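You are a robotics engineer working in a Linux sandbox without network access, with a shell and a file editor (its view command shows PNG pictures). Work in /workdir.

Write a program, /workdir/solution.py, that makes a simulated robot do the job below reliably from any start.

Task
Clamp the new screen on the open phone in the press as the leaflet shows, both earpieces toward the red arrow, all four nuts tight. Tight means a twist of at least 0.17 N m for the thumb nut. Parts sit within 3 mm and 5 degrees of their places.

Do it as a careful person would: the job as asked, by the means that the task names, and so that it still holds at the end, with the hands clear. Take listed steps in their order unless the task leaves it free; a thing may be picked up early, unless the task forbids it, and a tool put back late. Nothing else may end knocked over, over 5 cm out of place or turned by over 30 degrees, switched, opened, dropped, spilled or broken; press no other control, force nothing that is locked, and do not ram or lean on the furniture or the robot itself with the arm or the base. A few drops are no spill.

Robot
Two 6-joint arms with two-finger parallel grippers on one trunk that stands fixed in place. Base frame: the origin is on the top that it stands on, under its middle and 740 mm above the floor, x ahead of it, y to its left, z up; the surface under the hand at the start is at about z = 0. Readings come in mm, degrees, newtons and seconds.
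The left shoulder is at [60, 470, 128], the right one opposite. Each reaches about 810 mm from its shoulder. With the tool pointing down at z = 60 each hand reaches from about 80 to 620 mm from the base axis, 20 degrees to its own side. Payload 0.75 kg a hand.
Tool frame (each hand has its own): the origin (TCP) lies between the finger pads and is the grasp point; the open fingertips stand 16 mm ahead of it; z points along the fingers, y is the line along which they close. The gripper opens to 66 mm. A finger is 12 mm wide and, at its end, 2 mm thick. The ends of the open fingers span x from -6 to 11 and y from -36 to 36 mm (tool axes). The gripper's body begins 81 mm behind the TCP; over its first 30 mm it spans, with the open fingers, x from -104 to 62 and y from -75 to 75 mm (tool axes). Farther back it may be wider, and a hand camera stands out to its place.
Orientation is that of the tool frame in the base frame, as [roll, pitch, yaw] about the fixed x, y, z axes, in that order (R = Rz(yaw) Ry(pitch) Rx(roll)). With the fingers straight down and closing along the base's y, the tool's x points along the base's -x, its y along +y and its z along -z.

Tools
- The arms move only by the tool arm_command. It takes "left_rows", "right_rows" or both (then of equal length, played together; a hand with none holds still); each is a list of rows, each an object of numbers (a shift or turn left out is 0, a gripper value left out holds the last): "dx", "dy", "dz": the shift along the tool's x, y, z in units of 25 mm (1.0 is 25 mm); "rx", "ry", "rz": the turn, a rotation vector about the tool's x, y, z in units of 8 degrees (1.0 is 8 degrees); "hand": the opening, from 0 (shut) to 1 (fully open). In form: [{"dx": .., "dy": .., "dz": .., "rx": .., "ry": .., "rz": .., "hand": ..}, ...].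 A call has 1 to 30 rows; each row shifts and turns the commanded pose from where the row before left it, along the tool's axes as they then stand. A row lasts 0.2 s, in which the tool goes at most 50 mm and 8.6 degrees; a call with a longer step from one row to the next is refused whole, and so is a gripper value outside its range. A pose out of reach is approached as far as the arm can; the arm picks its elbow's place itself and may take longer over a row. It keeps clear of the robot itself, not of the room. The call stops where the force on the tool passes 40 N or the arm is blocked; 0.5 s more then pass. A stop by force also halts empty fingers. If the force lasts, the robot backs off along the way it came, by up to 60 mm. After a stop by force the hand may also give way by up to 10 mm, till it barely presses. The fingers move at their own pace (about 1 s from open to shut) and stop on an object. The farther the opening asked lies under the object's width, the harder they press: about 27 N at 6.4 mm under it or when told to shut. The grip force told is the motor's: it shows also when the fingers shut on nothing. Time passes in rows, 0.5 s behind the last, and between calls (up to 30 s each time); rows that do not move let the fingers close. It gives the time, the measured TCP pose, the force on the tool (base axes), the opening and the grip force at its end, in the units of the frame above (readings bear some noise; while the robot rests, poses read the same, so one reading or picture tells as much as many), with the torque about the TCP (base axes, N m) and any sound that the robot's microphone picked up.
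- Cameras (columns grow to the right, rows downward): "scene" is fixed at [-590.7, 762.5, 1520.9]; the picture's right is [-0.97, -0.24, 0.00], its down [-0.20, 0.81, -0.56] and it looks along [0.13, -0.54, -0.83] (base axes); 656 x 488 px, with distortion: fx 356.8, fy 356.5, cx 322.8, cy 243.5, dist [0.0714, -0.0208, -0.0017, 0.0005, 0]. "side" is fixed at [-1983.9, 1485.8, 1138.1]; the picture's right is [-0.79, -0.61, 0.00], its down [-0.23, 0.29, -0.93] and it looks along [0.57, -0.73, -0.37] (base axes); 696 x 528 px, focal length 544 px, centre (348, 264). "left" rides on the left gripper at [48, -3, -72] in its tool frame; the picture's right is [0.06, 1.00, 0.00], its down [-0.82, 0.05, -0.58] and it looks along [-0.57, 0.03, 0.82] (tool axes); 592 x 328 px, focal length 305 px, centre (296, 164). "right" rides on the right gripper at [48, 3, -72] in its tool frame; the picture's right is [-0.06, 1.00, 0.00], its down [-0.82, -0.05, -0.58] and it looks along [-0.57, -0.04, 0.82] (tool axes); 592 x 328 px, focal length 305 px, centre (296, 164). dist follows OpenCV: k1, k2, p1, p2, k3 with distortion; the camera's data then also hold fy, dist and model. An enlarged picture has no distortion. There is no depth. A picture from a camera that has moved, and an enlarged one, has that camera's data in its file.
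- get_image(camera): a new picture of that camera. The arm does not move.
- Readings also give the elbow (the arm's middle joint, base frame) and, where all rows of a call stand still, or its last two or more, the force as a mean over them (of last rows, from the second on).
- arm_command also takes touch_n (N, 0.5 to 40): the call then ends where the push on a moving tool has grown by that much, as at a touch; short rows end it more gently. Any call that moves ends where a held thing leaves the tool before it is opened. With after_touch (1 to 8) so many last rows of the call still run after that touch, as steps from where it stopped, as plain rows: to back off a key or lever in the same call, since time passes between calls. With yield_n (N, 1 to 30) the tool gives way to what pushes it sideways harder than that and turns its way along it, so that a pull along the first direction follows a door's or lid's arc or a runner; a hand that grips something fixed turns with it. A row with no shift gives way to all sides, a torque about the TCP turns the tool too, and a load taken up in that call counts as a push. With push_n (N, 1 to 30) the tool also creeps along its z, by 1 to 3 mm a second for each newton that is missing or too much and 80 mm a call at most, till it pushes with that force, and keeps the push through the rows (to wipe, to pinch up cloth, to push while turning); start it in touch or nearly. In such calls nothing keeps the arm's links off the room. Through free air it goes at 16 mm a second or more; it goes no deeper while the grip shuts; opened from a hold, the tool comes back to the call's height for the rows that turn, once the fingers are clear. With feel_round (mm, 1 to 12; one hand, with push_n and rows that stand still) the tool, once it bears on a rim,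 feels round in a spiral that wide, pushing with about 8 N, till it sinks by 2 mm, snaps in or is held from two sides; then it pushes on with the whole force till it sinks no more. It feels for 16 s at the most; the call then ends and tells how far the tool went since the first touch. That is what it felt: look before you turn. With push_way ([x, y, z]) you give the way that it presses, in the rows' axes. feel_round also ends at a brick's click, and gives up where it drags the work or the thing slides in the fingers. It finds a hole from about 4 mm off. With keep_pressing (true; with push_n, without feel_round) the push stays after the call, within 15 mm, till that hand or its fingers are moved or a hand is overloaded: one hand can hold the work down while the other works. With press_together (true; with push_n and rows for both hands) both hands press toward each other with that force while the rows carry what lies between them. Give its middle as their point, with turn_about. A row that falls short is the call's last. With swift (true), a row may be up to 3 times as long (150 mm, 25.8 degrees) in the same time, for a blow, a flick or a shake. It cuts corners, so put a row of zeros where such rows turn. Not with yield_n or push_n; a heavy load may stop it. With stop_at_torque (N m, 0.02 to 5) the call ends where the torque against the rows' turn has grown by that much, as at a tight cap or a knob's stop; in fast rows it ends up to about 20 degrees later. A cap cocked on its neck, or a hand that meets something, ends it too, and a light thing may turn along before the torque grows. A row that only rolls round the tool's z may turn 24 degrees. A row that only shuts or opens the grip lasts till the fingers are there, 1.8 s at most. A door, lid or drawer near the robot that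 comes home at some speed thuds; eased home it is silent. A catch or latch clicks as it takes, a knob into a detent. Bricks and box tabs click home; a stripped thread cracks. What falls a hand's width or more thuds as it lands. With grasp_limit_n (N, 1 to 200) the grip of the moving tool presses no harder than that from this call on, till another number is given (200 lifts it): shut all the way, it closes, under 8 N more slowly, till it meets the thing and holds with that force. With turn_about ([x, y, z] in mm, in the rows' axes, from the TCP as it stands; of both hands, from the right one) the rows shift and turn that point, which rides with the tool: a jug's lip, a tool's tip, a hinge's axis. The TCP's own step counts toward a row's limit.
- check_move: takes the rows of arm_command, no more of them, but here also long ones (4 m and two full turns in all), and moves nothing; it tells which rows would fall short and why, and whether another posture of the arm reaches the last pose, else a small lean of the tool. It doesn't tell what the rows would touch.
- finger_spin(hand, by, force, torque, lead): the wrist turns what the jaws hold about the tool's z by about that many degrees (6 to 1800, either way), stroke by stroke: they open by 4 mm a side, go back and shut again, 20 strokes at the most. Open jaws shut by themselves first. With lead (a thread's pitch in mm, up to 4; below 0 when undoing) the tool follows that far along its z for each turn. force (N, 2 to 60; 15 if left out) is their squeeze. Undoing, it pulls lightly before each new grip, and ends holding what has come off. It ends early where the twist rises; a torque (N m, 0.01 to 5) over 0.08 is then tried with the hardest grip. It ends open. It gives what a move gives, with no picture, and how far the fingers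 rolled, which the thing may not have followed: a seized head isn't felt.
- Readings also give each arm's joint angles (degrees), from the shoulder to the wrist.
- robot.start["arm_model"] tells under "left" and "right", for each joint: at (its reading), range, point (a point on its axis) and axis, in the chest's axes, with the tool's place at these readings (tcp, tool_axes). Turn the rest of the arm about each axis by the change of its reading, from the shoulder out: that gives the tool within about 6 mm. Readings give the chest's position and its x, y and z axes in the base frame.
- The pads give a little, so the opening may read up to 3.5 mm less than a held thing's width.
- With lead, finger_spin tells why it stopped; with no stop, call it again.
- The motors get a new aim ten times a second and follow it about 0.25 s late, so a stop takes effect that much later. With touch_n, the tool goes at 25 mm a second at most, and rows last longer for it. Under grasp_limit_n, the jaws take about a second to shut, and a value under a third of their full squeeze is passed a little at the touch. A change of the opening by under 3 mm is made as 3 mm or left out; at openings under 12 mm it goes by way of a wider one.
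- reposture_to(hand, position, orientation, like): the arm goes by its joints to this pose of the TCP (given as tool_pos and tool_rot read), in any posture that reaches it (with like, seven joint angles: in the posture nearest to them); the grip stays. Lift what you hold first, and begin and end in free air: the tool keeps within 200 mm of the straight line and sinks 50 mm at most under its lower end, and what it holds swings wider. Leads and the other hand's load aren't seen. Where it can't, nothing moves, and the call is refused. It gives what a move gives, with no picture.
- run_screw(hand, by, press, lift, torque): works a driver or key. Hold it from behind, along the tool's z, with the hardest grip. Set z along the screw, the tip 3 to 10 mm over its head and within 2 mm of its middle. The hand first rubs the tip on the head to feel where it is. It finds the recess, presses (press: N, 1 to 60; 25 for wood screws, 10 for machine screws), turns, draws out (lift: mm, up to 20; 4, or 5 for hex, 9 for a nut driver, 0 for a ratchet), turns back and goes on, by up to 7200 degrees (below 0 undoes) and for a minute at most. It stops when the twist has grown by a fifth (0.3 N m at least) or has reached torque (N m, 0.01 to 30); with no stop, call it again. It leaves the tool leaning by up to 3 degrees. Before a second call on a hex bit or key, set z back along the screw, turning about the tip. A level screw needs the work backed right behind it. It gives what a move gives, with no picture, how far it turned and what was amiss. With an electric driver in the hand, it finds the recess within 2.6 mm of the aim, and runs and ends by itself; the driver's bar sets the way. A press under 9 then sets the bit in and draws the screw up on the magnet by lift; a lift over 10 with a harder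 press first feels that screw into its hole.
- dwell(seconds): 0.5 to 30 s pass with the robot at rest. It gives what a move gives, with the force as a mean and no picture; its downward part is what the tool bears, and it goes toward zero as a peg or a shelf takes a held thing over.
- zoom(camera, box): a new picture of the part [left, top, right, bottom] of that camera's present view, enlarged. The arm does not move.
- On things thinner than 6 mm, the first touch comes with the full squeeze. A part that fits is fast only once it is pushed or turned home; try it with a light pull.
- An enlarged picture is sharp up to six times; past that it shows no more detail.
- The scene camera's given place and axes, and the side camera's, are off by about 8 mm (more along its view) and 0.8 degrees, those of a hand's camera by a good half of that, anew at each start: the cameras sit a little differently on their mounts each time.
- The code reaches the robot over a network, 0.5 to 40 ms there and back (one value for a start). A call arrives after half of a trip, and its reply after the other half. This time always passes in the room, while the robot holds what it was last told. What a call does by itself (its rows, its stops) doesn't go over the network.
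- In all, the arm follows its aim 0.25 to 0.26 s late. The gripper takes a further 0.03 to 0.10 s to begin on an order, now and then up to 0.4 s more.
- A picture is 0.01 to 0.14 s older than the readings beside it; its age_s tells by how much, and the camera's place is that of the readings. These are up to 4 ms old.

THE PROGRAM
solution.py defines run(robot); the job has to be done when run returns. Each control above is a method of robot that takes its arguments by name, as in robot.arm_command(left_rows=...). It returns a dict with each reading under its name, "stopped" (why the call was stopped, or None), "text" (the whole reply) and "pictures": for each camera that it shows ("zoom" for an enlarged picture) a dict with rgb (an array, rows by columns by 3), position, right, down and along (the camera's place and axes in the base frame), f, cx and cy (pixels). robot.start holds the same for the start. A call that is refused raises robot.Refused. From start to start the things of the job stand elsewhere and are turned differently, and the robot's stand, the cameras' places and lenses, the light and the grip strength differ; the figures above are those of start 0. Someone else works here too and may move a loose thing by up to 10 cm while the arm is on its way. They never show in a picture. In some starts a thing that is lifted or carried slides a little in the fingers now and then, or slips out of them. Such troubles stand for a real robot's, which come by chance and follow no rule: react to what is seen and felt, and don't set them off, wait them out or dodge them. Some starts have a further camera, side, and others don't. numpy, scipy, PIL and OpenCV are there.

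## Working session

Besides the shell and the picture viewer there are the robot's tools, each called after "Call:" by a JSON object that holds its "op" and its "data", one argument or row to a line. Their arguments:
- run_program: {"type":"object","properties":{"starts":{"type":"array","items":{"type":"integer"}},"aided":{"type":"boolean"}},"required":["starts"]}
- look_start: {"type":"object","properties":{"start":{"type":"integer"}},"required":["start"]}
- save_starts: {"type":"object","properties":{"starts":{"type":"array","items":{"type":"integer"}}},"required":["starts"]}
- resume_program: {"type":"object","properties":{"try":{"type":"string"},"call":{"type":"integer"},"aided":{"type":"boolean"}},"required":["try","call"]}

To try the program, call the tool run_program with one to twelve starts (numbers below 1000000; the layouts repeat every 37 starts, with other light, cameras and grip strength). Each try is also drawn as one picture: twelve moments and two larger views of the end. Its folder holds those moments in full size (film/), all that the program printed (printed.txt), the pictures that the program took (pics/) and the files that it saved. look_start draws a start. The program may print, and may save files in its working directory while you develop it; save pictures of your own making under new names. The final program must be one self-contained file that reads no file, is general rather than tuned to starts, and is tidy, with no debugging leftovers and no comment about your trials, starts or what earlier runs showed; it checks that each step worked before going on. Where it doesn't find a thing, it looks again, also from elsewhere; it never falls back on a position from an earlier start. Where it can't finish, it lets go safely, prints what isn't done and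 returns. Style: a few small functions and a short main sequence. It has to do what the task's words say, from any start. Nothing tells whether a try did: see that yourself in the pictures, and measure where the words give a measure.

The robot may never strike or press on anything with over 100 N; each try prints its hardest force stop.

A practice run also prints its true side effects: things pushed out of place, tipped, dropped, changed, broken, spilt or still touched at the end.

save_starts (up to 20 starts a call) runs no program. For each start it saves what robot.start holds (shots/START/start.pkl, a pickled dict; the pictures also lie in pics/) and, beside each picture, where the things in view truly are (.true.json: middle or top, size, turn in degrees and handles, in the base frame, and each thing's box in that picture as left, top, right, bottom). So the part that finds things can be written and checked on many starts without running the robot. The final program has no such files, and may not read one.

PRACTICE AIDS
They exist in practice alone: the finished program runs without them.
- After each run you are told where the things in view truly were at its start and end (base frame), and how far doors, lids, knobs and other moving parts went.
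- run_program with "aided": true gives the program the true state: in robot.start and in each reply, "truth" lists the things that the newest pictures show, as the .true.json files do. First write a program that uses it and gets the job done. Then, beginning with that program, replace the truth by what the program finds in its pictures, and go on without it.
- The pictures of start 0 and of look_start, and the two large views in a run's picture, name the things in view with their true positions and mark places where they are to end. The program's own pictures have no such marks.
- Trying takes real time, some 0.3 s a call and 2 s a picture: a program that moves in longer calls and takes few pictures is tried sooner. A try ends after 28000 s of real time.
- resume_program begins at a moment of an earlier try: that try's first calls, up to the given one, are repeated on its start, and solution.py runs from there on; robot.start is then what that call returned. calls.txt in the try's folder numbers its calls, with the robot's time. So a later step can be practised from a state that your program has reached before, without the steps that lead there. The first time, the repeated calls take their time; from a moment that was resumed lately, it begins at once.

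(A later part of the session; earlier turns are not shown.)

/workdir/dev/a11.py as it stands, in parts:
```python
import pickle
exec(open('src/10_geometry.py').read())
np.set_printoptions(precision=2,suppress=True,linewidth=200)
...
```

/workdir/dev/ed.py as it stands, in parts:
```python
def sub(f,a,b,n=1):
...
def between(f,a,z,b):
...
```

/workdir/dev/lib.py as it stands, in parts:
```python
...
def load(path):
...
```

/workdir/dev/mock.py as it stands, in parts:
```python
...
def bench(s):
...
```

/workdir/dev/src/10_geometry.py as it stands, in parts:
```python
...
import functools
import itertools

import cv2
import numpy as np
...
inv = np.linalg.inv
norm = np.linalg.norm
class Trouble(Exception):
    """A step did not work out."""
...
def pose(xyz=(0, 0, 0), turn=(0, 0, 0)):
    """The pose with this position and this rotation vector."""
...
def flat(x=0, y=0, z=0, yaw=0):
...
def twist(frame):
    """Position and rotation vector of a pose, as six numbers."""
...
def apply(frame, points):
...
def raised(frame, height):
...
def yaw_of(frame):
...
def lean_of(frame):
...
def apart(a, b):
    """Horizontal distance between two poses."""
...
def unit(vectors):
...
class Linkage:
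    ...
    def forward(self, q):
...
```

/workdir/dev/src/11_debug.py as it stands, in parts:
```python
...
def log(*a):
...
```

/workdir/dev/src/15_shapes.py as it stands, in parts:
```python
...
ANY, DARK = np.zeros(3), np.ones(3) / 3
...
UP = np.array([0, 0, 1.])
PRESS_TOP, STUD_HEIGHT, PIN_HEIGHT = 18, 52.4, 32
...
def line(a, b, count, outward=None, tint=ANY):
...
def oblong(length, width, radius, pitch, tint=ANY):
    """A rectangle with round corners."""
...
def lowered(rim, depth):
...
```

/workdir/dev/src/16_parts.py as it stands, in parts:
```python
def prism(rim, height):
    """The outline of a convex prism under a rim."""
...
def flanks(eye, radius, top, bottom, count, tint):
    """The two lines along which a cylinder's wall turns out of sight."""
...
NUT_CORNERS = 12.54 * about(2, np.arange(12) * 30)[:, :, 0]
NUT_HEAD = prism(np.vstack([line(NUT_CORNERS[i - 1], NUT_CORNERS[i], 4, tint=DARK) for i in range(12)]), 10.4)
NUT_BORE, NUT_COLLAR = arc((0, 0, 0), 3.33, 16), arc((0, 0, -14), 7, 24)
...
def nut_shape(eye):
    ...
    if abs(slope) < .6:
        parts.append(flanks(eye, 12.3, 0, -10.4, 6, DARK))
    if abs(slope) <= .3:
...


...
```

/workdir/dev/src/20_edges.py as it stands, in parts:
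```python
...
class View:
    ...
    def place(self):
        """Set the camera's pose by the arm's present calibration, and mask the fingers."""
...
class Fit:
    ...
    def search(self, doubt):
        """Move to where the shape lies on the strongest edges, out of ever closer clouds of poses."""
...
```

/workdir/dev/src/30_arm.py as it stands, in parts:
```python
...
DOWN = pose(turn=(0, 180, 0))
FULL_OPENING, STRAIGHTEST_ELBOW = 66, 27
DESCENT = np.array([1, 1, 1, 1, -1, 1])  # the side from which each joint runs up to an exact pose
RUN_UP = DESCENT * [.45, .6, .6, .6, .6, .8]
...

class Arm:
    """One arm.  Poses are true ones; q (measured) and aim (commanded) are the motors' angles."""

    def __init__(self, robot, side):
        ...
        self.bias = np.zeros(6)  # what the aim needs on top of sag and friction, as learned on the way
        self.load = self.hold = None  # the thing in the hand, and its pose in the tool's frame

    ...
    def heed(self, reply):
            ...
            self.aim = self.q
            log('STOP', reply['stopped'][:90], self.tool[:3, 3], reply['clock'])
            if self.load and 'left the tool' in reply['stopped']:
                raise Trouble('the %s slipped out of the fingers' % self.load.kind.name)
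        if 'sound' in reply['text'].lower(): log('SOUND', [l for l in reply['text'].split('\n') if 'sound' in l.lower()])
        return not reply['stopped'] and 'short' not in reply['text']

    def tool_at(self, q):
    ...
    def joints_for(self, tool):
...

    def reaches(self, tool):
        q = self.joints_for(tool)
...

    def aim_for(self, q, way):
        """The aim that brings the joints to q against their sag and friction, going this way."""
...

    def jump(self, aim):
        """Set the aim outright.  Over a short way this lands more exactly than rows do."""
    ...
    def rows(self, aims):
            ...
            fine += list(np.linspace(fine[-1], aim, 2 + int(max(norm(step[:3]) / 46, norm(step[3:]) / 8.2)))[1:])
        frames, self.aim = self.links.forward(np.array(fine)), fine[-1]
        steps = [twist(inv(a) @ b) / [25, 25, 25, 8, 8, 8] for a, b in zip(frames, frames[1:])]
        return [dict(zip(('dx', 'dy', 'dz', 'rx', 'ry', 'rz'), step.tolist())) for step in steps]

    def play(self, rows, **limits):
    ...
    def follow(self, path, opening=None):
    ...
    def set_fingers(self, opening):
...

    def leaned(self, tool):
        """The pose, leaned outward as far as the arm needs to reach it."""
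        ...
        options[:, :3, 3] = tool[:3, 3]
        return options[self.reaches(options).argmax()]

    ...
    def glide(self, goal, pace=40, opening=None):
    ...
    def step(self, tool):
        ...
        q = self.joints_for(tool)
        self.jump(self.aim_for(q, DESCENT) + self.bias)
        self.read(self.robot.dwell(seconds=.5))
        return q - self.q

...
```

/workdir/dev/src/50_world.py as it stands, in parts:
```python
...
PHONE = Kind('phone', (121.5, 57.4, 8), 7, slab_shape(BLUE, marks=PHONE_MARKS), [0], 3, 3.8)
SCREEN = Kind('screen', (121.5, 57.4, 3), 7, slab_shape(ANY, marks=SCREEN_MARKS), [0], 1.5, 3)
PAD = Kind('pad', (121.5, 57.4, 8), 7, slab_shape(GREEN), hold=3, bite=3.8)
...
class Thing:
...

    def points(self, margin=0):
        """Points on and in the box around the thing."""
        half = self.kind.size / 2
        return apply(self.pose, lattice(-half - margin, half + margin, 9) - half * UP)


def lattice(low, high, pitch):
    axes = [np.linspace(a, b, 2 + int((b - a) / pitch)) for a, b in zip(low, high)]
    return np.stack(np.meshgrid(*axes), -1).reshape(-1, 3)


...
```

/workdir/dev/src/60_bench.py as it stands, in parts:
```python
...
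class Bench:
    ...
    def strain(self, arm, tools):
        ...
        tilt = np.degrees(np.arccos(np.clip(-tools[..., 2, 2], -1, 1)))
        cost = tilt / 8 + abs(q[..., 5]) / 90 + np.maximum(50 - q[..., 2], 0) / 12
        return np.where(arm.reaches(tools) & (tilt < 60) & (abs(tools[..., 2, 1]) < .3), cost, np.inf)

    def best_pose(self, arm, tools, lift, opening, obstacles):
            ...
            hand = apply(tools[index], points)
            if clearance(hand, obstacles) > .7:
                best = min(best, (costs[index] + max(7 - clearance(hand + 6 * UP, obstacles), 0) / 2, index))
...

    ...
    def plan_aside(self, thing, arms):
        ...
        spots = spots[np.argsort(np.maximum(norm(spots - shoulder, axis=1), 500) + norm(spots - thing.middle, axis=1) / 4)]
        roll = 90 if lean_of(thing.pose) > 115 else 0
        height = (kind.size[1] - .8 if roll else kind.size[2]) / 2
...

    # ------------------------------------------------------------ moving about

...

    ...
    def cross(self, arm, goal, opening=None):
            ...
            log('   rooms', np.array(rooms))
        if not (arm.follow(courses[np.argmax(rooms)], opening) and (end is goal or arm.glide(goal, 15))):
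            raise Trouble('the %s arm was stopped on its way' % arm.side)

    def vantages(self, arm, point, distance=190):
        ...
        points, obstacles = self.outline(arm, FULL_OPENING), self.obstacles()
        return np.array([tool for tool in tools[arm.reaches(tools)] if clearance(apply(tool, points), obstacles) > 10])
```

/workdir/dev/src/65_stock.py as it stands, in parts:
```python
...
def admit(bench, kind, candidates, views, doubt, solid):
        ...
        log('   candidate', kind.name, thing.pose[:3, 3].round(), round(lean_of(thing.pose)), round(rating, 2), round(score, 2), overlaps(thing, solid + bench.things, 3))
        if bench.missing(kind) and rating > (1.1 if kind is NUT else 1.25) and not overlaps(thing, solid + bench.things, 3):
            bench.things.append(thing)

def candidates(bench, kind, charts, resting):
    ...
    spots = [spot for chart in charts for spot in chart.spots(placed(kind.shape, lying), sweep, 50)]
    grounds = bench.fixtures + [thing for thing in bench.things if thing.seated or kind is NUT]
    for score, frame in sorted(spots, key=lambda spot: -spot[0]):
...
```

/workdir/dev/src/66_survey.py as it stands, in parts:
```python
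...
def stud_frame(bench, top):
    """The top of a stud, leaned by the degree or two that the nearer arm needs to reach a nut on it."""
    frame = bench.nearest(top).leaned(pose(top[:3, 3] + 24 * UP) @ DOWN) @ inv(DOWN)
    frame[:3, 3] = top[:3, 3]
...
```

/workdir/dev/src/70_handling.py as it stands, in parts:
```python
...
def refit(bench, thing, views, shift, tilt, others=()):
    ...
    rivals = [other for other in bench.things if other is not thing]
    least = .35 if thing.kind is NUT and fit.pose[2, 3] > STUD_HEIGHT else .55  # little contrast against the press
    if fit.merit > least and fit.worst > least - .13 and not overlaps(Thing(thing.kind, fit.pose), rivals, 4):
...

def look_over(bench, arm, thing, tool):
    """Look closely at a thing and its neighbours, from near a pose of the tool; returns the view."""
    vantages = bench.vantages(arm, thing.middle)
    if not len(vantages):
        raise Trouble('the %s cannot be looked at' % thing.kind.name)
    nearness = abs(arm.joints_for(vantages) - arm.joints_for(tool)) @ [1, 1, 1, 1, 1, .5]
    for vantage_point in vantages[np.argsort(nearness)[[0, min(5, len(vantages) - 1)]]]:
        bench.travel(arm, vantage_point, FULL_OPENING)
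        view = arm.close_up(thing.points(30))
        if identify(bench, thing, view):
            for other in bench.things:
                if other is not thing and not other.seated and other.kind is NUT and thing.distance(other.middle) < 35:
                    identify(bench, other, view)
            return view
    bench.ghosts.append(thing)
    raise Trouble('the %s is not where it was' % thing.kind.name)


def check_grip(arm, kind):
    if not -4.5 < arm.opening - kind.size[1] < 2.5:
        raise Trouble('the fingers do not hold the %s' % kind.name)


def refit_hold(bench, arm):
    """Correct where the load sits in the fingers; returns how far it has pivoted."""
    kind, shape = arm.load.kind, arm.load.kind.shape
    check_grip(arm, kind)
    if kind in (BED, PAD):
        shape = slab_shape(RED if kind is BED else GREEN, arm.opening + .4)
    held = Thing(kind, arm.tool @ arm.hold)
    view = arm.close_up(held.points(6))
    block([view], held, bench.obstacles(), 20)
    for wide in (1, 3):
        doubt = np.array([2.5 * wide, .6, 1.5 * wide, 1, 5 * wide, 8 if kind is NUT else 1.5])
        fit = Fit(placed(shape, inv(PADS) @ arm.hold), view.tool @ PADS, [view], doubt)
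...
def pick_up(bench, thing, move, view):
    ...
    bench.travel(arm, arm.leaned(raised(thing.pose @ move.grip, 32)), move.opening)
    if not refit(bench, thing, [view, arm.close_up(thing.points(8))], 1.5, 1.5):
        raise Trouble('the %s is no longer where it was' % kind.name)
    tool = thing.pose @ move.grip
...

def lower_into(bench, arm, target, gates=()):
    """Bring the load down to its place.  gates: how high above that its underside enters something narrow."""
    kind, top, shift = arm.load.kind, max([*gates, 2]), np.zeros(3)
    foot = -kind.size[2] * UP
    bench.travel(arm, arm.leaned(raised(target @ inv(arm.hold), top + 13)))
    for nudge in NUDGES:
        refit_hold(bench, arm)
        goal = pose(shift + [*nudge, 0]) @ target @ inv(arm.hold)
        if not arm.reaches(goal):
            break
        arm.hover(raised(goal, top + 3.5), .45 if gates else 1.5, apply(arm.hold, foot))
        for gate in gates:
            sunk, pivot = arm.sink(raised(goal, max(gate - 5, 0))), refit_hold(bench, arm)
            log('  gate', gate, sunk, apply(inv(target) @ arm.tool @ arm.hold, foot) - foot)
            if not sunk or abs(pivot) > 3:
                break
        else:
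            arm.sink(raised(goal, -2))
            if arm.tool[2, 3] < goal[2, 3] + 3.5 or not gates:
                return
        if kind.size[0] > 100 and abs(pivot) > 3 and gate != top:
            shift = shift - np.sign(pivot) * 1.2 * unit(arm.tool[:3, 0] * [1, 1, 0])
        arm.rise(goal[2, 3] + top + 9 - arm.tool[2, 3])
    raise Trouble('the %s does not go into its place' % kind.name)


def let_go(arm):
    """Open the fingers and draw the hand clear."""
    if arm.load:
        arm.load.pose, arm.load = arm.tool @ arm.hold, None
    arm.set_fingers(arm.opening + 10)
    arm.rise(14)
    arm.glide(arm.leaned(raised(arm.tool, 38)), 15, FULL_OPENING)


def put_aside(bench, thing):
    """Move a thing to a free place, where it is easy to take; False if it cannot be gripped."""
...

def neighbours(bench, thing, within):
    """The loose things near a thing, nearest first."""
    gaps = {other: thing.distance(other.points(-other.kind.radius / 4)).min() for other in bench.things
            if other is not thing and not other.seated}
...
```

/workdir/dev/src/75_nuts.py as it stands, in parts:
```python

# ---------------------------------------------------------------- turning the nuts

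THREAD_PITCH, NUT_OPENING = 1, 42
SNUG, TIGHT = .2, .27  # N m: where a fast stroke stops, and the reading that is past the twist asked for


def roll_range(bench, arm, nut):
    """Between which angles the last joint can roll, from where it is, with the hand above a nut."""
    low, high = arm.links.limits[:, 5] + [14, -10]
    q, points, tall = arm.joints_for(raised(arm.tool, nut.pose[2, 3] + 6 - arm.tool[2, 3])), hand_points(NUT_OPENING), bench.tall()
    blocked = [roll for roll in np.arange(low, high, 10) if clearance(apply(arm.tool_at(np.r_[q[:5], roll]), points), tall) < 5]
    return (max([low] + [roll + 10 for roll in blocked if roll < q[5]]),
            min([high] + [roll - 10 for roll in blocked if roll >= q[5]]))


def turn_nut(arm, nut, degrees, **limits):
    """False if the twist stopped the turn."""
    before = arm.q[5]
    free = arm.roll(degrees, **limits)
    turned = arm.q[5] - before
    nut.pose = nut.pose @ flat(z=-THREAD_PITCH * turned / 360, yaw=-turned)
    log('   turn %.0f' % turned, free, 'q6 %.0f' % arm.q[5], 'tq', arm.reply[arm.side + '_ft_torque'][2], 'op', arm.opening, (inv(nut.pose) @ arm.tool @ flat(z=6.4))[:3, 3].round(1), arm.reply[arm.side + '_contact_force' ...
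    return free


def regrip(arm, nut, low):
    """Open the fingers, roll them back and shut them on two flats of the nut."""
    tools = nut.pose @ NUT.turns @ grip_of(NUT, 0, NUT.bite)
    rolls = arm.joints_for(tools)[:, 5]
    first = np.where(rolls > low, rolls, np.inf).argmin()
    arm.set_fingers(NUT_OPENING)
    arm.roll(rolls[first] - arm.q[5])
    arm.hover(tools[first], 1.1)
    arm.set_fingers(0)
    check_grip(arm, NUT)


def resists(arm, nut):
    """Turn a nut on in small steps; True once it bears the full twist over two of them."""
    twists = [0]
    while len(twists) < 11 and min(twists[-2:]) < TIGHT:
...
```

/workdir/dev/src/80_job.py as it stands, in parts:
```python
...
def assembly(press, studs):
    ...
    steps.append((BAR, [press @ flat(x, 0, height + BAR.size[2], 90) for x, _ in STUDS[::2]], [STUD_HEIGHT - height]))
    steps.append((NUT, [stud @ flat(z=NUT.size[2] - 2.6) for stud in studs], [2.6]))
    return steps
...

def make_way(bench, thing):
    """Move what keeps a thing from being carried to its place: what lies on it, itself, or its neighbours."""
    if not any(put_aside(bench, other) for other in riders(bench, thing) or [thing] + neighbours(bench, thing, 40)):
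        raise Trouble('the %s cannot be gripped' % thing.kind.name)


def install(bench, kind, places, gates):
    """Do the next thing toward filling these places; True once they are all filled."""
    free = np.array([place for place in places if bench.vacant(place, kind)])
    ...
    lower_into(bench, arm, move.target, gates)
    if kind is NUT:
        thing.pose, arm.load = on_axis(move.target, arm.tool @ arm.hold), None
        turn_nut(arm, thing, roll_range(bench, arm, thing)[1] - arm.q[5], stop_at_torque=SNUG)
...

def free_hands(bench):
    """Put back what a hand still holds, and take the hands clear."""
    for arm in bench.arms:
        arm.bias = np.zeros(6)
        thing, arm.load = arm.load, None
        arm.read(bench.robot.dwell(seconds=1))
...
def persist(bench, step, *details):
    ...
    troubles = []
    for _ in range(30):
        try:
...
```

```bash
cd /workdir/dev; cp -r src src_019; cat > /tmp/e.py <<'E'
from ed import *
# ---- arm
sub('30_arm.py',"FULL_OPENING, STRAIGHTEST_ELBOW = 66, 27\n","FULL_OPENING = 66\nTRAVEL_ELBOW, WORK_ELBOW = 45, 35  # least bends: in a straighter arm, the joints' friction reads as a collision\n")
sub('30_arm.py',"""        self.load = self.hold = None""","""        self.shift = np.zeros(3)  # what the aim needs to bring a flat part between the pins, likewise
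        self.verdicts = {}
        self.load = self.hold = None""")
sub('30_arm.py',"""log('STOP', reply['stopped'][:90], self.tool[:3, 3], reply['clock'])""","""log('STOP', reply['stopped'][:90], self.tool[:3, 3], self.q.round(), reply['clock'])""")
sub('30_arm.py',"""        if 'sound' in reply['text'].lower(): log('SOUND', [l for l in reply['text'].split('\\n') if 'sound' in l.lower()])
""","""        odd(self, reply)
""")
between('30_arm.py',"    def reaches(self, tool):","    def aim_for(",'''    def reaches(self, tool, elbow=TRAVEL_ELBOW):
        q = self.joints_for(tool)
        low, high = self.links.limits
        straight = np.minimum(q[..., 2], q[..., 2] + self.offsets[2]) < elbow
        return ((q > low + 8) & (q < high - 8)).all(-1) & ~straight & (q[..., 4] > 15) & (abs(q[..., 3]) < 80)

    def keeps_clear(self, tool):
        """Whether the robot lets the hand come down to a pose, with some room to its own base."""
        inward = (self.links.shoulder - tool[:3, 3]) * [1, 1, 0]
        key = tuple((twist(tool) / 6).round())
        if norm(inward) < 230 and key not in self.verdicts:
            goal = pose(4 * unit(inward)) @ tool
            aims = np.vstack([np.linspace(self.aim, self.joints_for(raised(goal, 40)), 5), self.joints_for(goal)])
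            reply = self.robot.check_move(**{self.side + '_rows': rows_through(self.links.forward(aims))})
            self.verdicts[key] = not re.search(r'short: row (\\d, )*[45]', reply['text'])
        return self.verdicts.get(key, True)

''')
sub('30_arm.py',"""        frames, self.aim = self.links.forward(np.array(fine)), fine[-1]
        steps = [twist(inv(a) @ b) / [25, 25, 25, 8, 8, 8] for a, b in zip(frames, frames[1:])]
        return [dict(zip(('dx', 'dy', 'dz', 'rx', 'ry', 'rz'), step.tolist())) for step in steps]
""","""        self.aim = fine[-1]
        return rows_through(self.links.forward(np.array(fine)))
""")
sub('30_arm.py',"class Arm:",'''def rows_through(frames):
    steps = [twist(inv(a) @ b) / [25, 25, 25, 8, 8, 8] for a, b in zip(frames, frames[1:])]
    return [dict(zip(('dx', 'dy', 'dz', 'rx', 'ry', 'rz'), step.tolist())) for step in steps]


class Arm:''')
sub('30_arm.py',"def leaned(self, tool):","def leaned(self, tool, elbow=TRAVEL_ELBOW):")
sub('30_arm.py',"options[self.reaches(options).argmax()]","options[self.reaches(options, elbow).argmax()]")
sub('30_arm.py',"""        self.jump(self.aim_for(q, DESCENT) + self.bias)
""","""        way = np.sign(q - self.q) * (abs(q - self.q) > .05)
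        self.jump(self.aim_for(q, way) + self.bias * (way == DESCENT))
""")
sub('10_geometry.py',"import itertools\n","import itertools\nimport re\n")
open('src/11_debug.py','a').write('''
def odd(arm, reply):
    lines = [l for l in reply['text'].split('\\n') if l.strip() and not l.startswith(('left_', 'right_', 'chest', 'clock')) and 'joints allow' not in l]
    if lines and not reply['stopped']: log('TEXT', ' | '.join(lines)[:200], reply['clock'])
    force = norm(reply[arm.side + '_contact_force'])
    if force > 30: log('FORCE %.0f' % force, arm.q.round(), reply['clock'])
''')
# ---- world
sub('50_world.py',"(121.5, 57.4, 3), 7","(121.5, 57.4, 2.6), 7")
between('50_world.py',"    def points(self, margin=0):","def lattice",'''    def points(self, margin=0):
        """Points on and in the thing, grown by a margin."""
        half, radius = self.kind.size / 2, self.kind.radius
        points = lattice(-half - margin, half + margin, 9)
        corners = points[:, :2] - np.clip(points[:, :2], radius - half[:2], half[:2] - radius)
        points[:, :2] -= unit(corners) * np.maximum(norm(corners, axis=1, keepdims=True) - radius - margin, 0)
        return apply(self.pose, points - half * UP)


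''')
# ---- bench
sub('60_bench.py',"np.maximum(50 - q[..., 2], 0) / 12","np.maximum(60 - q[..., 2], 0) / 7")
sub('60_bench.py',"np.where(arm.reaches(tools) & (tilt","np.where(arm.reaches(tools, WORK_ELBOW) & (tilt")
sub('60_bench.py',"if clearance(hand, obstacles) > .7:","if clearance(hand, obstacles) > .7 and arm.keeps_clear(tools[index]):")
sub('60_bench.py',"""        if not (arm.follow(courses[np.argmax(rooms)], opening) and (end is goal or arm.glide(goal, 15))):
            raise Trouble('the %s arm was stopped on its way' % arm.side)
""","""        arrived = arm.follow(courses[np.argmax(rooms)], opening) and arm.glide(goal, 15)
        if not (arrived or arm.q[2] < TRAVEL_ELBOW + 10 and norm(arm.tool[:3, 3] - goal[:3, 3]) < 70 and arm.glide(goal, 10)):
            raise Trouble('the %s arm was stopped on its way' % arm.side)
""")
sub('60_bench.py',"""        return np.array([tool for tool in tools[arm.reaches(tools)] if clearance(apply(tool, points), obstacles) > 10])""",
"""        return np.array([tool for tool in tools[arm.reaches(tools)]
                         if clearance(apply(tool, points), obstacles) > 10 and arm.keeps_clear(tool)])""")
between('60_bench.py',"        roll = 90 if lean_of(thing.pose) > 115 else 0","    # ------------------------------------------------------------ moving about",'''        lean = lean_of(thing.pose)
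        for roll, batch in itertools.product((90, 98) if lean > 115 else (0, 18) if lean > 60 else [0], np.array_split(spots[:80], 8)):
            stances = [kind.lying(roll, yaw) @ kind.turns[0] for yaw in range(0, 360 if roll else 180 if kind.size[0] > 50 else 1, 30)]
            height = -Thing(kind, stances[0]).points()[:, 2].min()
            targets = [pose(spot + height * UP) @ stance for spot in batch for stance in stances]
            move = targets and self.plan(thing, np.array(targets), 15, arms)
            if move:
                return move

    def plan_push(self, thing, arm):
        """The pose of the shut fingers and the shift that best push a thing out into the open, or None."""
        kind, obstacles = thing.kind, self.obstacles()
        rim = lowered(oblong(*kind.size[:2], min(kind.radius, kind.size[1] / 2 - .1), 9), kind.size[2] - 5.5)
        places, ways = apply(thing.pose, rim[:, :3] + 12 * rim[:, 6:9]), -rim[:, 6:9] @ thing.pose[:3, :3].T * [1, 1, 0]
        rooms = np.min([other.distance(thing.middle + 45 * ways) for other in self.fixtures if other.kind is not TABLE], 0)
        levers = abs(np.cross(places - thing.middle, ways)[:, 2])
        tips = np.array([flat(yaw=yaw) @ DOWN @ pose(turn=(0, pitch, 0)) @ flat(-PAD_MIDDLE, 0, -TIP)
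                         for yaw in range(0, 360, 20) for pitch in (0, -16, 16, -32, 32)])
        for index in np.argsort(levers / 5 - rooms):
            tools = pose(places[index]) @ tips
            cost, best = self.best_pose(arm, tools, 15, 0, obstacles)
            if cost < np.inf:
                return tools[best], 55 * ways[index]

''')
# ---- stock
sub('65_stock.py',"if thing.seated or kind is NUT]","if thing.seated or kind is NUT is not thing.kind]")
sub('65_stock.py',"""        if bench.missing(kind) and rating > (1.1 if kind is NUT else 1.25) and not overlaps(thing, solid + bench.things, 3):
""","""        double = kind is NUT and any(norm((other.middle - thing.middle)[:2]) < 17 for other in bench.things if other.kind is NUT)
        if bench.missing(kind) and rating > (1.1 if kind is NUT else 1.25) and not (double or overlaps(thing, solid + bench.things, 3)):
""")
sub('66_survey.py',"leaned(pose(top[:3, 3] + 24 * UP) @ DOWN)","leaned(pose(top[:3, 3] + 25 * UP) @ DOWN, WORK_ELBOW)")
sub('66_survey.py',"by the degree or two that","by the few degrees that")
# ---- handling
sub('70_handling.py',"least = .35 if thing.kind is NUT and fit.pose[2, 3] > STUD_HEIGHT else .55  # little contrast against the press",
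 "least = .37 if thing.kind is NUT and apart(fit.pose, bench.press) < 140 else .55  # little contrast against the press")
between('70_handling.py',"def look_over(","def check_grip",'''def look_over(bench, arm, thing, tool):
    """Look closely at a thing and its neighbours, from near a pose of the tool; returns the view."""
    vantages = bench.vantages(arm, thing.middle)
    if not len(vantages):
        raise Trouble('the %s cannot be looked at' % thing.kind.name)
    nearness = abs(arm.joints_for(vantages) - arm.joints_for(tool)) @ [1, 1, 1, 1, 1, .5]
    for vantage_point in vantages[np.argsort(nearness)[[0, min(5, len(vantages) - 1)]]]:
        view = view_from(bench, arm, vantage_point, thing)
        if identify(bench, thing, view):
            for other in bench.things:
                if other is not thing and not other.seated and other.kind is NUT and thing.distance(other.middle) < 35:
                    identify(bench, other, view)
            if thing.kind is NUT and 45 < lean_of(thing.pose) < 135:
                find_collar(bench, arm, thing, view, vantages)
            return view
    bench.ghosts.append(thing)
    raise Trouble('the %s is not where it was' % thing.kind.name)


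def view_from(bench, arm, tool, thing):
    bench.travel(arm, tool, FULL_OPENING)
    return arm.close_up(thing.points(30))


def find_collar(bench, arm, nut, view, vantages):
    """Settle which end of a nut on its side has the collar, by looking at it from both ends."""
    sides = ((vantages @ arm.mount)[:, :3, 3] - nut.middle) @ nut.pose[:3, 2]
    views = [view_from(bench, arm, vantages[index], nut) for index in (sides.argmin(), sides.argmax())]
    refit(bench, nut, views + [view], 2, 4, [nut.pose @ pose((0, 0, -NUT_HEAD_HEIGHT), (180, 0, 0))])


''')
sub('16_parts.py',"NUT_HEAD = prism(np.vstack([line(NUT_CORNERS[i - 1], NUT_CORNERS[i], 4, tint=DARK) for i in range(12)]), 10.4)",
"NUT_HEAD_HEIGHT = 10.4\nNUT_HEAD = prism(np.vstack([line(NUT_CORNERS[i - 1], NUT_CORNERS[i], 4, tint=DARK) for i in range(12)]), NUT_HEAD_HEIGHT)")
sub('16_parts.py',"flanks(eye, 12.3, 0, -10.4, 6, DARK)","flanks(eye, 12.3, 0, -NUT_HEAD_HEIGHT, 6, DARK)")
sub('70_handling.py','''def refit_hold(bench, arm):
    """Correct where the load sits in the fingers; returns how far it has pivoted."""''','''def refit_hold(bench, arm, slide):
    """Correct where the load sits in the fingers, in which it may have slid that far; returns how far it has pivoted."""''')
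sub('70_handling.py',"np.array([2.5 * wide, .6,","np.array([slide * wide, .6,")
sub('70_handling.py',"""    if not refit(bench, thing, [view, arm.close_up(thing.points(8))], 1.5, 1.5):
""","""    near = arm.close_up(thing.points(8))
    if not (refit(bench, thing, [view, near], 1.5, 1.5) or refit(bench, thing, [near], 1.5, 1)):
""")
between('70_handling.py',"def lower_into(","def put_aside",'''def lower_into(bench, arm, target, gates=()):
    """Bring the load down to its place.  gates: how high above that its underside enters something narrow."""
    kind, top, between_pins = arm.load.kind, max([*gates, 2]), len(gates) > 1
    foot = -kind.size[2] * UP
    bench.travel(arm, arm.leaned(raised(target @ inv(arm.hold), top + 13)))
    for nudge in NUDGES:
        refit_hold(bench, arm, 2.5)
        goal = pose(arm.shift * between_pins + [*nudge, 0]) @ target @ inv(arm.hold)
        if not arm.reaches(goal, WORK_ELBOW - 8):
            break
        arm.hover(raised(goal, top + 3.5), .45 if gates else 1.5, apply(arm.hold, foot))
        for gate in gates:
            sunk, pivot = arm.sink(raised(goal, max(gate - 5, 0))), refit_hold(bench, arm, .8)
            log('  gate', gate, sunk, apply(inv(target) @ arm.tool @ arm.hold, foot) - foot, arm.shift)
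            if not sunk or abs(pivot) > 3:
                break
        else:
            arm.sink(raised(goal, -2))
            if arm.tool[2, 3] < goal[2, 3] + 3.5 or not gates:
                return
        if between_pins and abs(pivot) > 3 and gate != top:
            arm.shift = arm.shift - np.sign(pivot) * .7 * unit(arm.tool[:3, 0] * [1, 1, 0])
        arm.rise(goal[2, 3] + top + 9 - arm.tool[2, 3])
    raise Trouble('the %s does not go into its place' % kind.name)


def let_go(arm):
    """Open the fingers and draw the hand clear."""
    if arm.load:
        arm.load.pose, arm.load = arm.tool @ arm.hold, None
    arm.set_fingers(arm.opening + 10)
    arm.glide(arm.leaned(raised(arm.tool, 14), WORK_ELBOW), 3)
    arm.glide(arm.leaned(raised(arm.tool, 38)), 15, FULL_OPENING)


''')
sub('70_handling.py',"def neighbours(",'''def push_out(bench, thing):
    """Push a thing that the fingers cannot get round out into the open; False if they find no room for that."""
    arm = bench.nearest(thing.pose)
    push = bench.plan_push(thing, arm)
    if push:
        look_over(bench, arm, thing, push[0])
        push = bench.plan_push(thing, arm)
    if not push:
        return False
    tool, shift = push
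    log('PUSH', thing.kind.name, thing.middle.round(), twist(tool @ DOWN).round(), shift.round(), arm.reply['clock'])
    bench.travel(arm, raised(tool, 32), 0)
    arm.hover(raised(tool, 16), 1.5)
    if arm.sink(tool, 9):
        arm.glide(pose(shift) @ tool, 4)
    let_go(arm)
    take_stock(bench, look_around(bench))
    return True


def neighbours(''')
sub('70_handling.py',"thing.distance(other.points(-other.kind.radius / 4)).min()","thing.distance(other.points()).min()")
open('src/75_nuts.py','w').write('''

# ---------------------------------------------------------------- turning the nuts
# The pose of a nut on its stud is reckoned from its turns, with x along a pair of the flats that the fingers hold.

THREAD_PITCH, NUT_OPENING, ACROSS_FLATS = 1, 42, 22.2
FLATS = np.array([flat(yaw=yaw) for yaw in range(0, 360, 45)])
NUT_SET, NUT_NEAR, NUT_HOME = 11.4, 6.4, 5.4  # a nut's top above its stud's: set on, just clear of the bar, and tight
ROUND_TURN, WIND_UP = 90, 6  # how far a nut is turned at a time under load, and how far the fingers give
SNUG, STALL = .13, .5  # N m: the rise in twist that ends a fast stroke, and the reading that ends a slow one
HAND_STIFFNESS = .045  # N m per degree


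def stud_of(bench, nut):
    return min(bench.studs, key=lambda stud: apart(stud, nut.pose))


def height_of(bench, nut):
    return nut.pose[2, 3] - stud_of(bench, nut)[2, 3]


def roll_range(bench, arm, nut):
    """Between which angles the last joint can roll, from where it is, with the hand above a nut."""
    low, high = arm.links.limits[:, 5] + [14, -10]
    q, points, tall = arm.joints_for(raised(arm.tool, nut.pose[2, 3] + 6 - arm.tool[2, 3])), hand_points(NUT_OPENING), bench.tall()
    blocked = [roll for roll in np.arange(low, high, 10) if clearance(apply(arm.tool_at(np.r_[q[:5], roll]), points), tall) < 5]
    return (max([low] + [roll + 10 for roll in blocked if roll < q[5]]),
            min([high] + [roll - 10 for roll in blocked if roll >= q[5]]))


def turn_nut(bench, arm, nut, degrees, **limits):
    """False if the twist stopped the turn."""
    before = arm.q[5]
    free = arm.roll(degrees, **limits)
    turned = arm.q[5] - before
    nut.pose = nut.pose @ flat(z=-min(THREAD_PITCH * turned / 360, height_of(bench, nut) - NUT_HOME), yaw=-turned)
    if limits: log('   turn %.0f' % turned, free, 'q6 %.0f' % arm.q[5], 'tq', arm.reply[arm.side + '_ft_torque'][2], 'op', arm.opening, (inv(nut.pose) @ arm.tool @ flat(z=6.4))[:3, 3].round(1), arm.reply[arm.side + '_contact_force'], arm.reply['clock'])
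    return free


def regrip(arm, nut, low):
    """Open the fingers, roll them back as far as low and shut them on two flats of the nut."""
    for _ in range(4):
        tools = nut.pose @ FLATS @ grip_of(NUT, 0, NUT.bite)
        rolls = arm.joints_for(tools)[:, 5]
        first = np.where(rolls > low, rolls, np.inf).argmin()
        if abs(arm.opening - NUT_OPENING) > 3:
            arm.set_fingers(NUT_OPENING)
        arm.roll(rolls[first] - arm.q[5])
        arm.hover(tools[first], 1.1)
        arm.set_fingers(0)
        log('  regrip', arm.opening, 'q6 %.0f' % arm.q[5])
        nut.seated = abs(arm.opening - NUT.size[1]) < 4.5
        if not nut.seated:
            raise Trouble('the fingers do not find a nut on its stud')
        if arm.opening < ACROSS_FLATS + .8:
            return
        nut.pose = nut.pose @ flat(yaw=17)


def reach_for(bench, nut):
    """Take a hand above a nut on its stud; returns the arm and the angles between which it can roll."""
    move = bench.plan(nut, nut.pose[None], 4, bench.arms, True)
    if not move:
        raise Trouble('a nut is out of reach')
    log('SCREW', move.arm.side, nut.pose[:3, 3].round(1), move.arm.reply['clock'])
    bench.travel(move.arm, move.arm.leaned(raised(nut.pose @ move.grip, 20)), NUT_OPENING)
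    return move.arm, *roll_range(bench, move.arm, nut)


def check_nut(bench, arm, nut):
    """See that a nut is on its stud; False if not at the height reckoned, which is then corrected."""
    reckoned = nut.pose
    nut.seated = refit(bench, nut, [arm.close_up(nut.points(10))], 2, 1.5) and apart(nut.pose, reckoned) < 4
    if not nut.seated:
        raise Trouble('a nut is not on its stud')
    error = nut.pose[2, 3] - reckoned[2, 3]
    log('  nut', (nut.pose - reckoned)[:3, 3], 'reckoned %.2f' % (reckoned - stud_of(bench, nut))[2, 3])
    nut.pose = reckoned if abs(error) < 1.6 else raised(reckoned, error)
    return abs(error) < 1.6


def start_nut(bench, arm, place):
    """Turn the nut that the hand has set on a stud into the thread."""
    nut, arm.load = arm.load, None
    nut.pose, nut.seated = place @ flat(yaw=yaw_of(inv(place) @ arm.tool)), True
    turn_nut(bench, arm, nut, roll_range(bench, arm, nut)[1] - arm.q[5], stop_at_torque=SNUG)
    let_go(arm)
    check_nut(bench, arm, nut)


def run_down(bench, nut):
    """Spin a nut down to just above its bar."""
    arm, low, high = reach_for(bench, nut)
    while (left := (height_of(bench, nut) - NUT_NEAR) * 360 / THREAD_PITCH) > 15:
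        regrip(arm, nut, max(low, min(high - left - 45, -left / 2)))
        if not turn_nut(bench, arm, nut, min(left, high - arm.q[5]), stop_at_torque=SNUG):
            break
    let_go(arm)
    check_nut(bench, arm, nut)


def tighten(bench, nut):
    """Turn a nut on in small steps until it stalls, by ROUND_TURN at most; True if it did not give at all."""
    arm, low, high = reach_for(bench, nut)
    regrip(arm, nut, max(low, min(arm.q[5] - 25, high - ROUND_TURN - 45)))
    start, opening, torque, stalled = arm.q[5], arm.opening, 0, False
    trace = []
    while arm.q[5] < min(start + ROUND_TURN, high) - 4 and not stalled and len(trace) < 40:
        turn_nut(bench, arm, nut, np.clip((STALL + .08 - torque) / HAND_STIFFNESS, 2.5, 9))
        torque = arm.reply[arm.side + '_ft_torque'][2]
        stalled = torque > STALL or torque > STALL - .15 and arm.opening > opening + .6
        trace.append('%.0f:%.2f' % (arm.q[5] - start, torque))
    log('TQ', *trace, 'op', opening, arm.opening, stalled)
    firm = stalled and arm.q[5] - start < 2.5 * WIND_UP
    nut.pose = nut.pose @ flat(yaw=WIND_UP * stalled)
    let_go(arm)
    return firm and check_nut(bench, arm, nut)


def tighten_nuts(bench, nuts):
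    """One round of the nuts, crosswise, so that the stack stays level; True if none of them gave any more."""
    places = {nut: apply(inv(bench.press), nut.middle) for nut in nuts}
    order = sorted(nuts, key=lambda nut: (places[nut][0] * places[nut][1] > 0, places[nut][0] > 0))
    return all([tighten(bench, nut) for nut in order])
''')
sub('80_job.py',"stud @ flat(z=NUT.size[2] - 2.6) for stud in studs], [2.6]","stud @ flat(z=NUT_SET) for stud in studs], [NUT.size[2] - NUT_SET]")
between('80_job.py',"def make_way","def install",'''def make_way(bench, thing):
    """Move what keeps a thing from being carried to its place: what lies on it, itself, or its neighbours."""
    others = riders(bench, thing) or [thing] + neighbours(bench, thing, 25)
    if not (any(put_aside(bench, other) for other in others) or push_out(bench, others[0])):
        raise Trouble('the %s cannot be gripped' % others[0].kind.name)


''')
between('80_job.py',"    if kind is NUT:\n        thing.pose, arm.load","def free_hands",'''    place = min(free, key=lambda place: apart(place, move.target))
    if kind is NUT:
        start_nut(bench, arm, place)
    else:
        let_go(arm)
        thing.pose = move.target
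        if not (refit(bench, thing, [arm.close_up(thing.points(10))], 1.3, 1.5) and sits_at(thing, place)):
            raise Trouble('the %s does not sit in its place' % kind.name)
    log('DONE', kind.name, arm.reply['clock'])


def clamp(bench, *step):
    """Do the next thing toward four tight nuts; True once they are tight."""
    nuts = [thing for thing in bench.things if thing.kind is NUT and thing.seated]
    high = [nut for nut in nuts if height_of(bench, nut) > NUT_NEAR + 1]
    if high:
        return run_down(bench, high[0])
    return install(bench, *step) and tighten_nuts(bench, nuts)


''')
sub('80_job.py',"        arm.bias = np.zeros(6)\n","        arm.bias, arm.shift = np.zeros(6), np.zeros(3)\n")
sub('80_job.py',"for _ in range(30):","for _ in range(45):")
E
python3 /tmp/e.py 2>&1 | tail -5 || true; cp /tmp/e.py ./tmp_e.py; python3 tmp_e.py 2>&1 | tail -3; rm tmp_e.py; ./build.sh; cat mock.py
```

```text
Traceback (most recent call last):
  File "/tmp/e.py", line 1, in <module>
    from ed import *
ModuleNotFoundError: No module named 'ed'
1676 ../solution.py
from lib import *
import json
class Mock:
    def __init__(s,start):
        s.start=start;s.r=dict(start);s.P={h:rd(start,h) for h in('left','right')};s.r['stopped']=None;s.r['text']='';s.r['clock']=0
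    def rep(s):
        for h,P in s.P.items(): s.r[h+'_tool_pos']=P[:3,3];s.r[h+'_tool_rot']=Rotation.from_matrix(P[:3,:3]).as_euler('xyz',degrees=True)
        return dict(s.r)
    def arm_command(s,**k):
        for h in s.P:
            for r in k.get(h+'_rows',[]):
                s.P[h]=s.P[h]@pose([r.get(a,0)*25 for a in('dx','dy','dz')],[r.get(a,0)*8 for a in('rx','ry','rz')]);s.r['clock']+=.2
                if 'hand' in r:s.r[h+'_opening']=r['hand']*66
        s.r['clock']+=.5;return s.rep()
    def reposture_to(s,hand,position,orientation,like):
        s.P[hand]=pose(position,Rotation.from_euler('xyz',orientation,degrees=True).as_rotvec(degrees=True));return s.rep()
KINDS={'press bed':BED,'open phone':PHONE,'new screen':SCREEN,'press pad':PAD,'pressure plate':PLATE,'clamp bar':BAR,'thumb nut':NUT,'guide pin':PIN}
def truth_pose(t):
    y=t['yaw']+(90 if t['name']=='clamp bar' else 180)
    return pose(t['centre'])@flat(yaw=y)@pose(turn=(t['tilt'],0,0))@flat(z=t['size'][2]/2)
def truths(s):
    out=[]
    for f in glob.glob(f'/workdir/shots/{s}/pics/*.true.json'):
        T=json.load(open(f));T=T if isinstance(T,list) else T.get('things',T)
        for t in T:
            if not any(t['name']==u['name'] and t['centre']==u['centre'] for u in out):out.append(t)
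    return out
def bench(s):
    st=pickle.load(open(f'/workdir/shots/{s}/start.pkl','rb'));b=Bench(Mock(st));T=truths(s)
    c=np.array([t for t in T if t['name']=='new screen'][0]['centre'])*[1,1,0]+[-42,-219,18];press=b.press=flat(*c,90)
    b.fixtures+=[Thing(PRESS,press),Thing(RACK,press@flat(-225,-110,-4)),Thing(TRAY,press@flat(255,-40,-12))]+[Thing(STUD,press@flat(*at,STUD_HEIGHT)) for at in STUDS]
    L=[t for t in T if t['name']=='leaflet'][0]['centre'];b.fixtures.append(Thing(LEAFLET,flat(*L,-90)@pose(turn=(54,0,0))))
    b.things=[Thing(KINDS[t['name']],truth_pose(t)) for t in T if t['name'] in KINDS and t['name']!='guide pin']
    b.things+=[Thing(PIN,press@flat(-169-38*i,-132,30)) for i in range(4)]
    return b
def log(*a):print(*a)
import lib;lib.log=log
if __name__=='__main__':
  for s in map(int,sys.argv[1:]):
    b=bench(s);print('==',s,b.press[:2,3]);of=lambda k:[t for t in b.things if t.kind is k and not t.seated];todo=[(PIN,b.press@flat(*at,32),22,PITCHES) for at in HOLES];z=0
    for k in(BED,PHONE,SCREEN,PAD,PLATE):todo.append((k,b.press@flat(z=z+k.size[2]),STUD_HEIGHT-z+8,PITCHES));z+=k.size[2]
    todo+=[(BAR,b.press@flat(x,0,45,90),25,PITCHES) for x in(38.3,-38.3)]+[(NUT,b.press@flat(*at,59),15,(0,)) for at in STUDS];out=[]
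    for k,tg,lift,ps in todo:
        if not of(k):continue
        t=of(k)[0];t0=time.time();P=b.plan(t,tg[None],lift,pitches=ps);dt=time.time()-t0
        if P:
            arm,g,o,T=P;d=twist(inv(DOWN)@inv(flat(yaw=yaw_of(g@DOWN)))@g);out.append(f'{k.name[-5:]}:{arm.side[0]} p{d[4]:.0f} o{o:.0f} z{g[2,3]:.1f} {dt:.1f}s')
            V=b.vantages(arm,t.pose[:3,3]);b.travel(arm,raised(t.pose@g,20),o);arm.load=t;arm.hold=inv(g);b.travel(arm,arm.leaned(raised(T@g,lift)));arm.load=None
            if len(V)<6:out.append(f'V{len(V)}')
        else: out.append(f'{k.name[-5:]}:NONE{t.pose[:3,3].round()} {dt:.1f}s')
        t.pose=tg;t.seated=True
    print(' | '.join(out))
```

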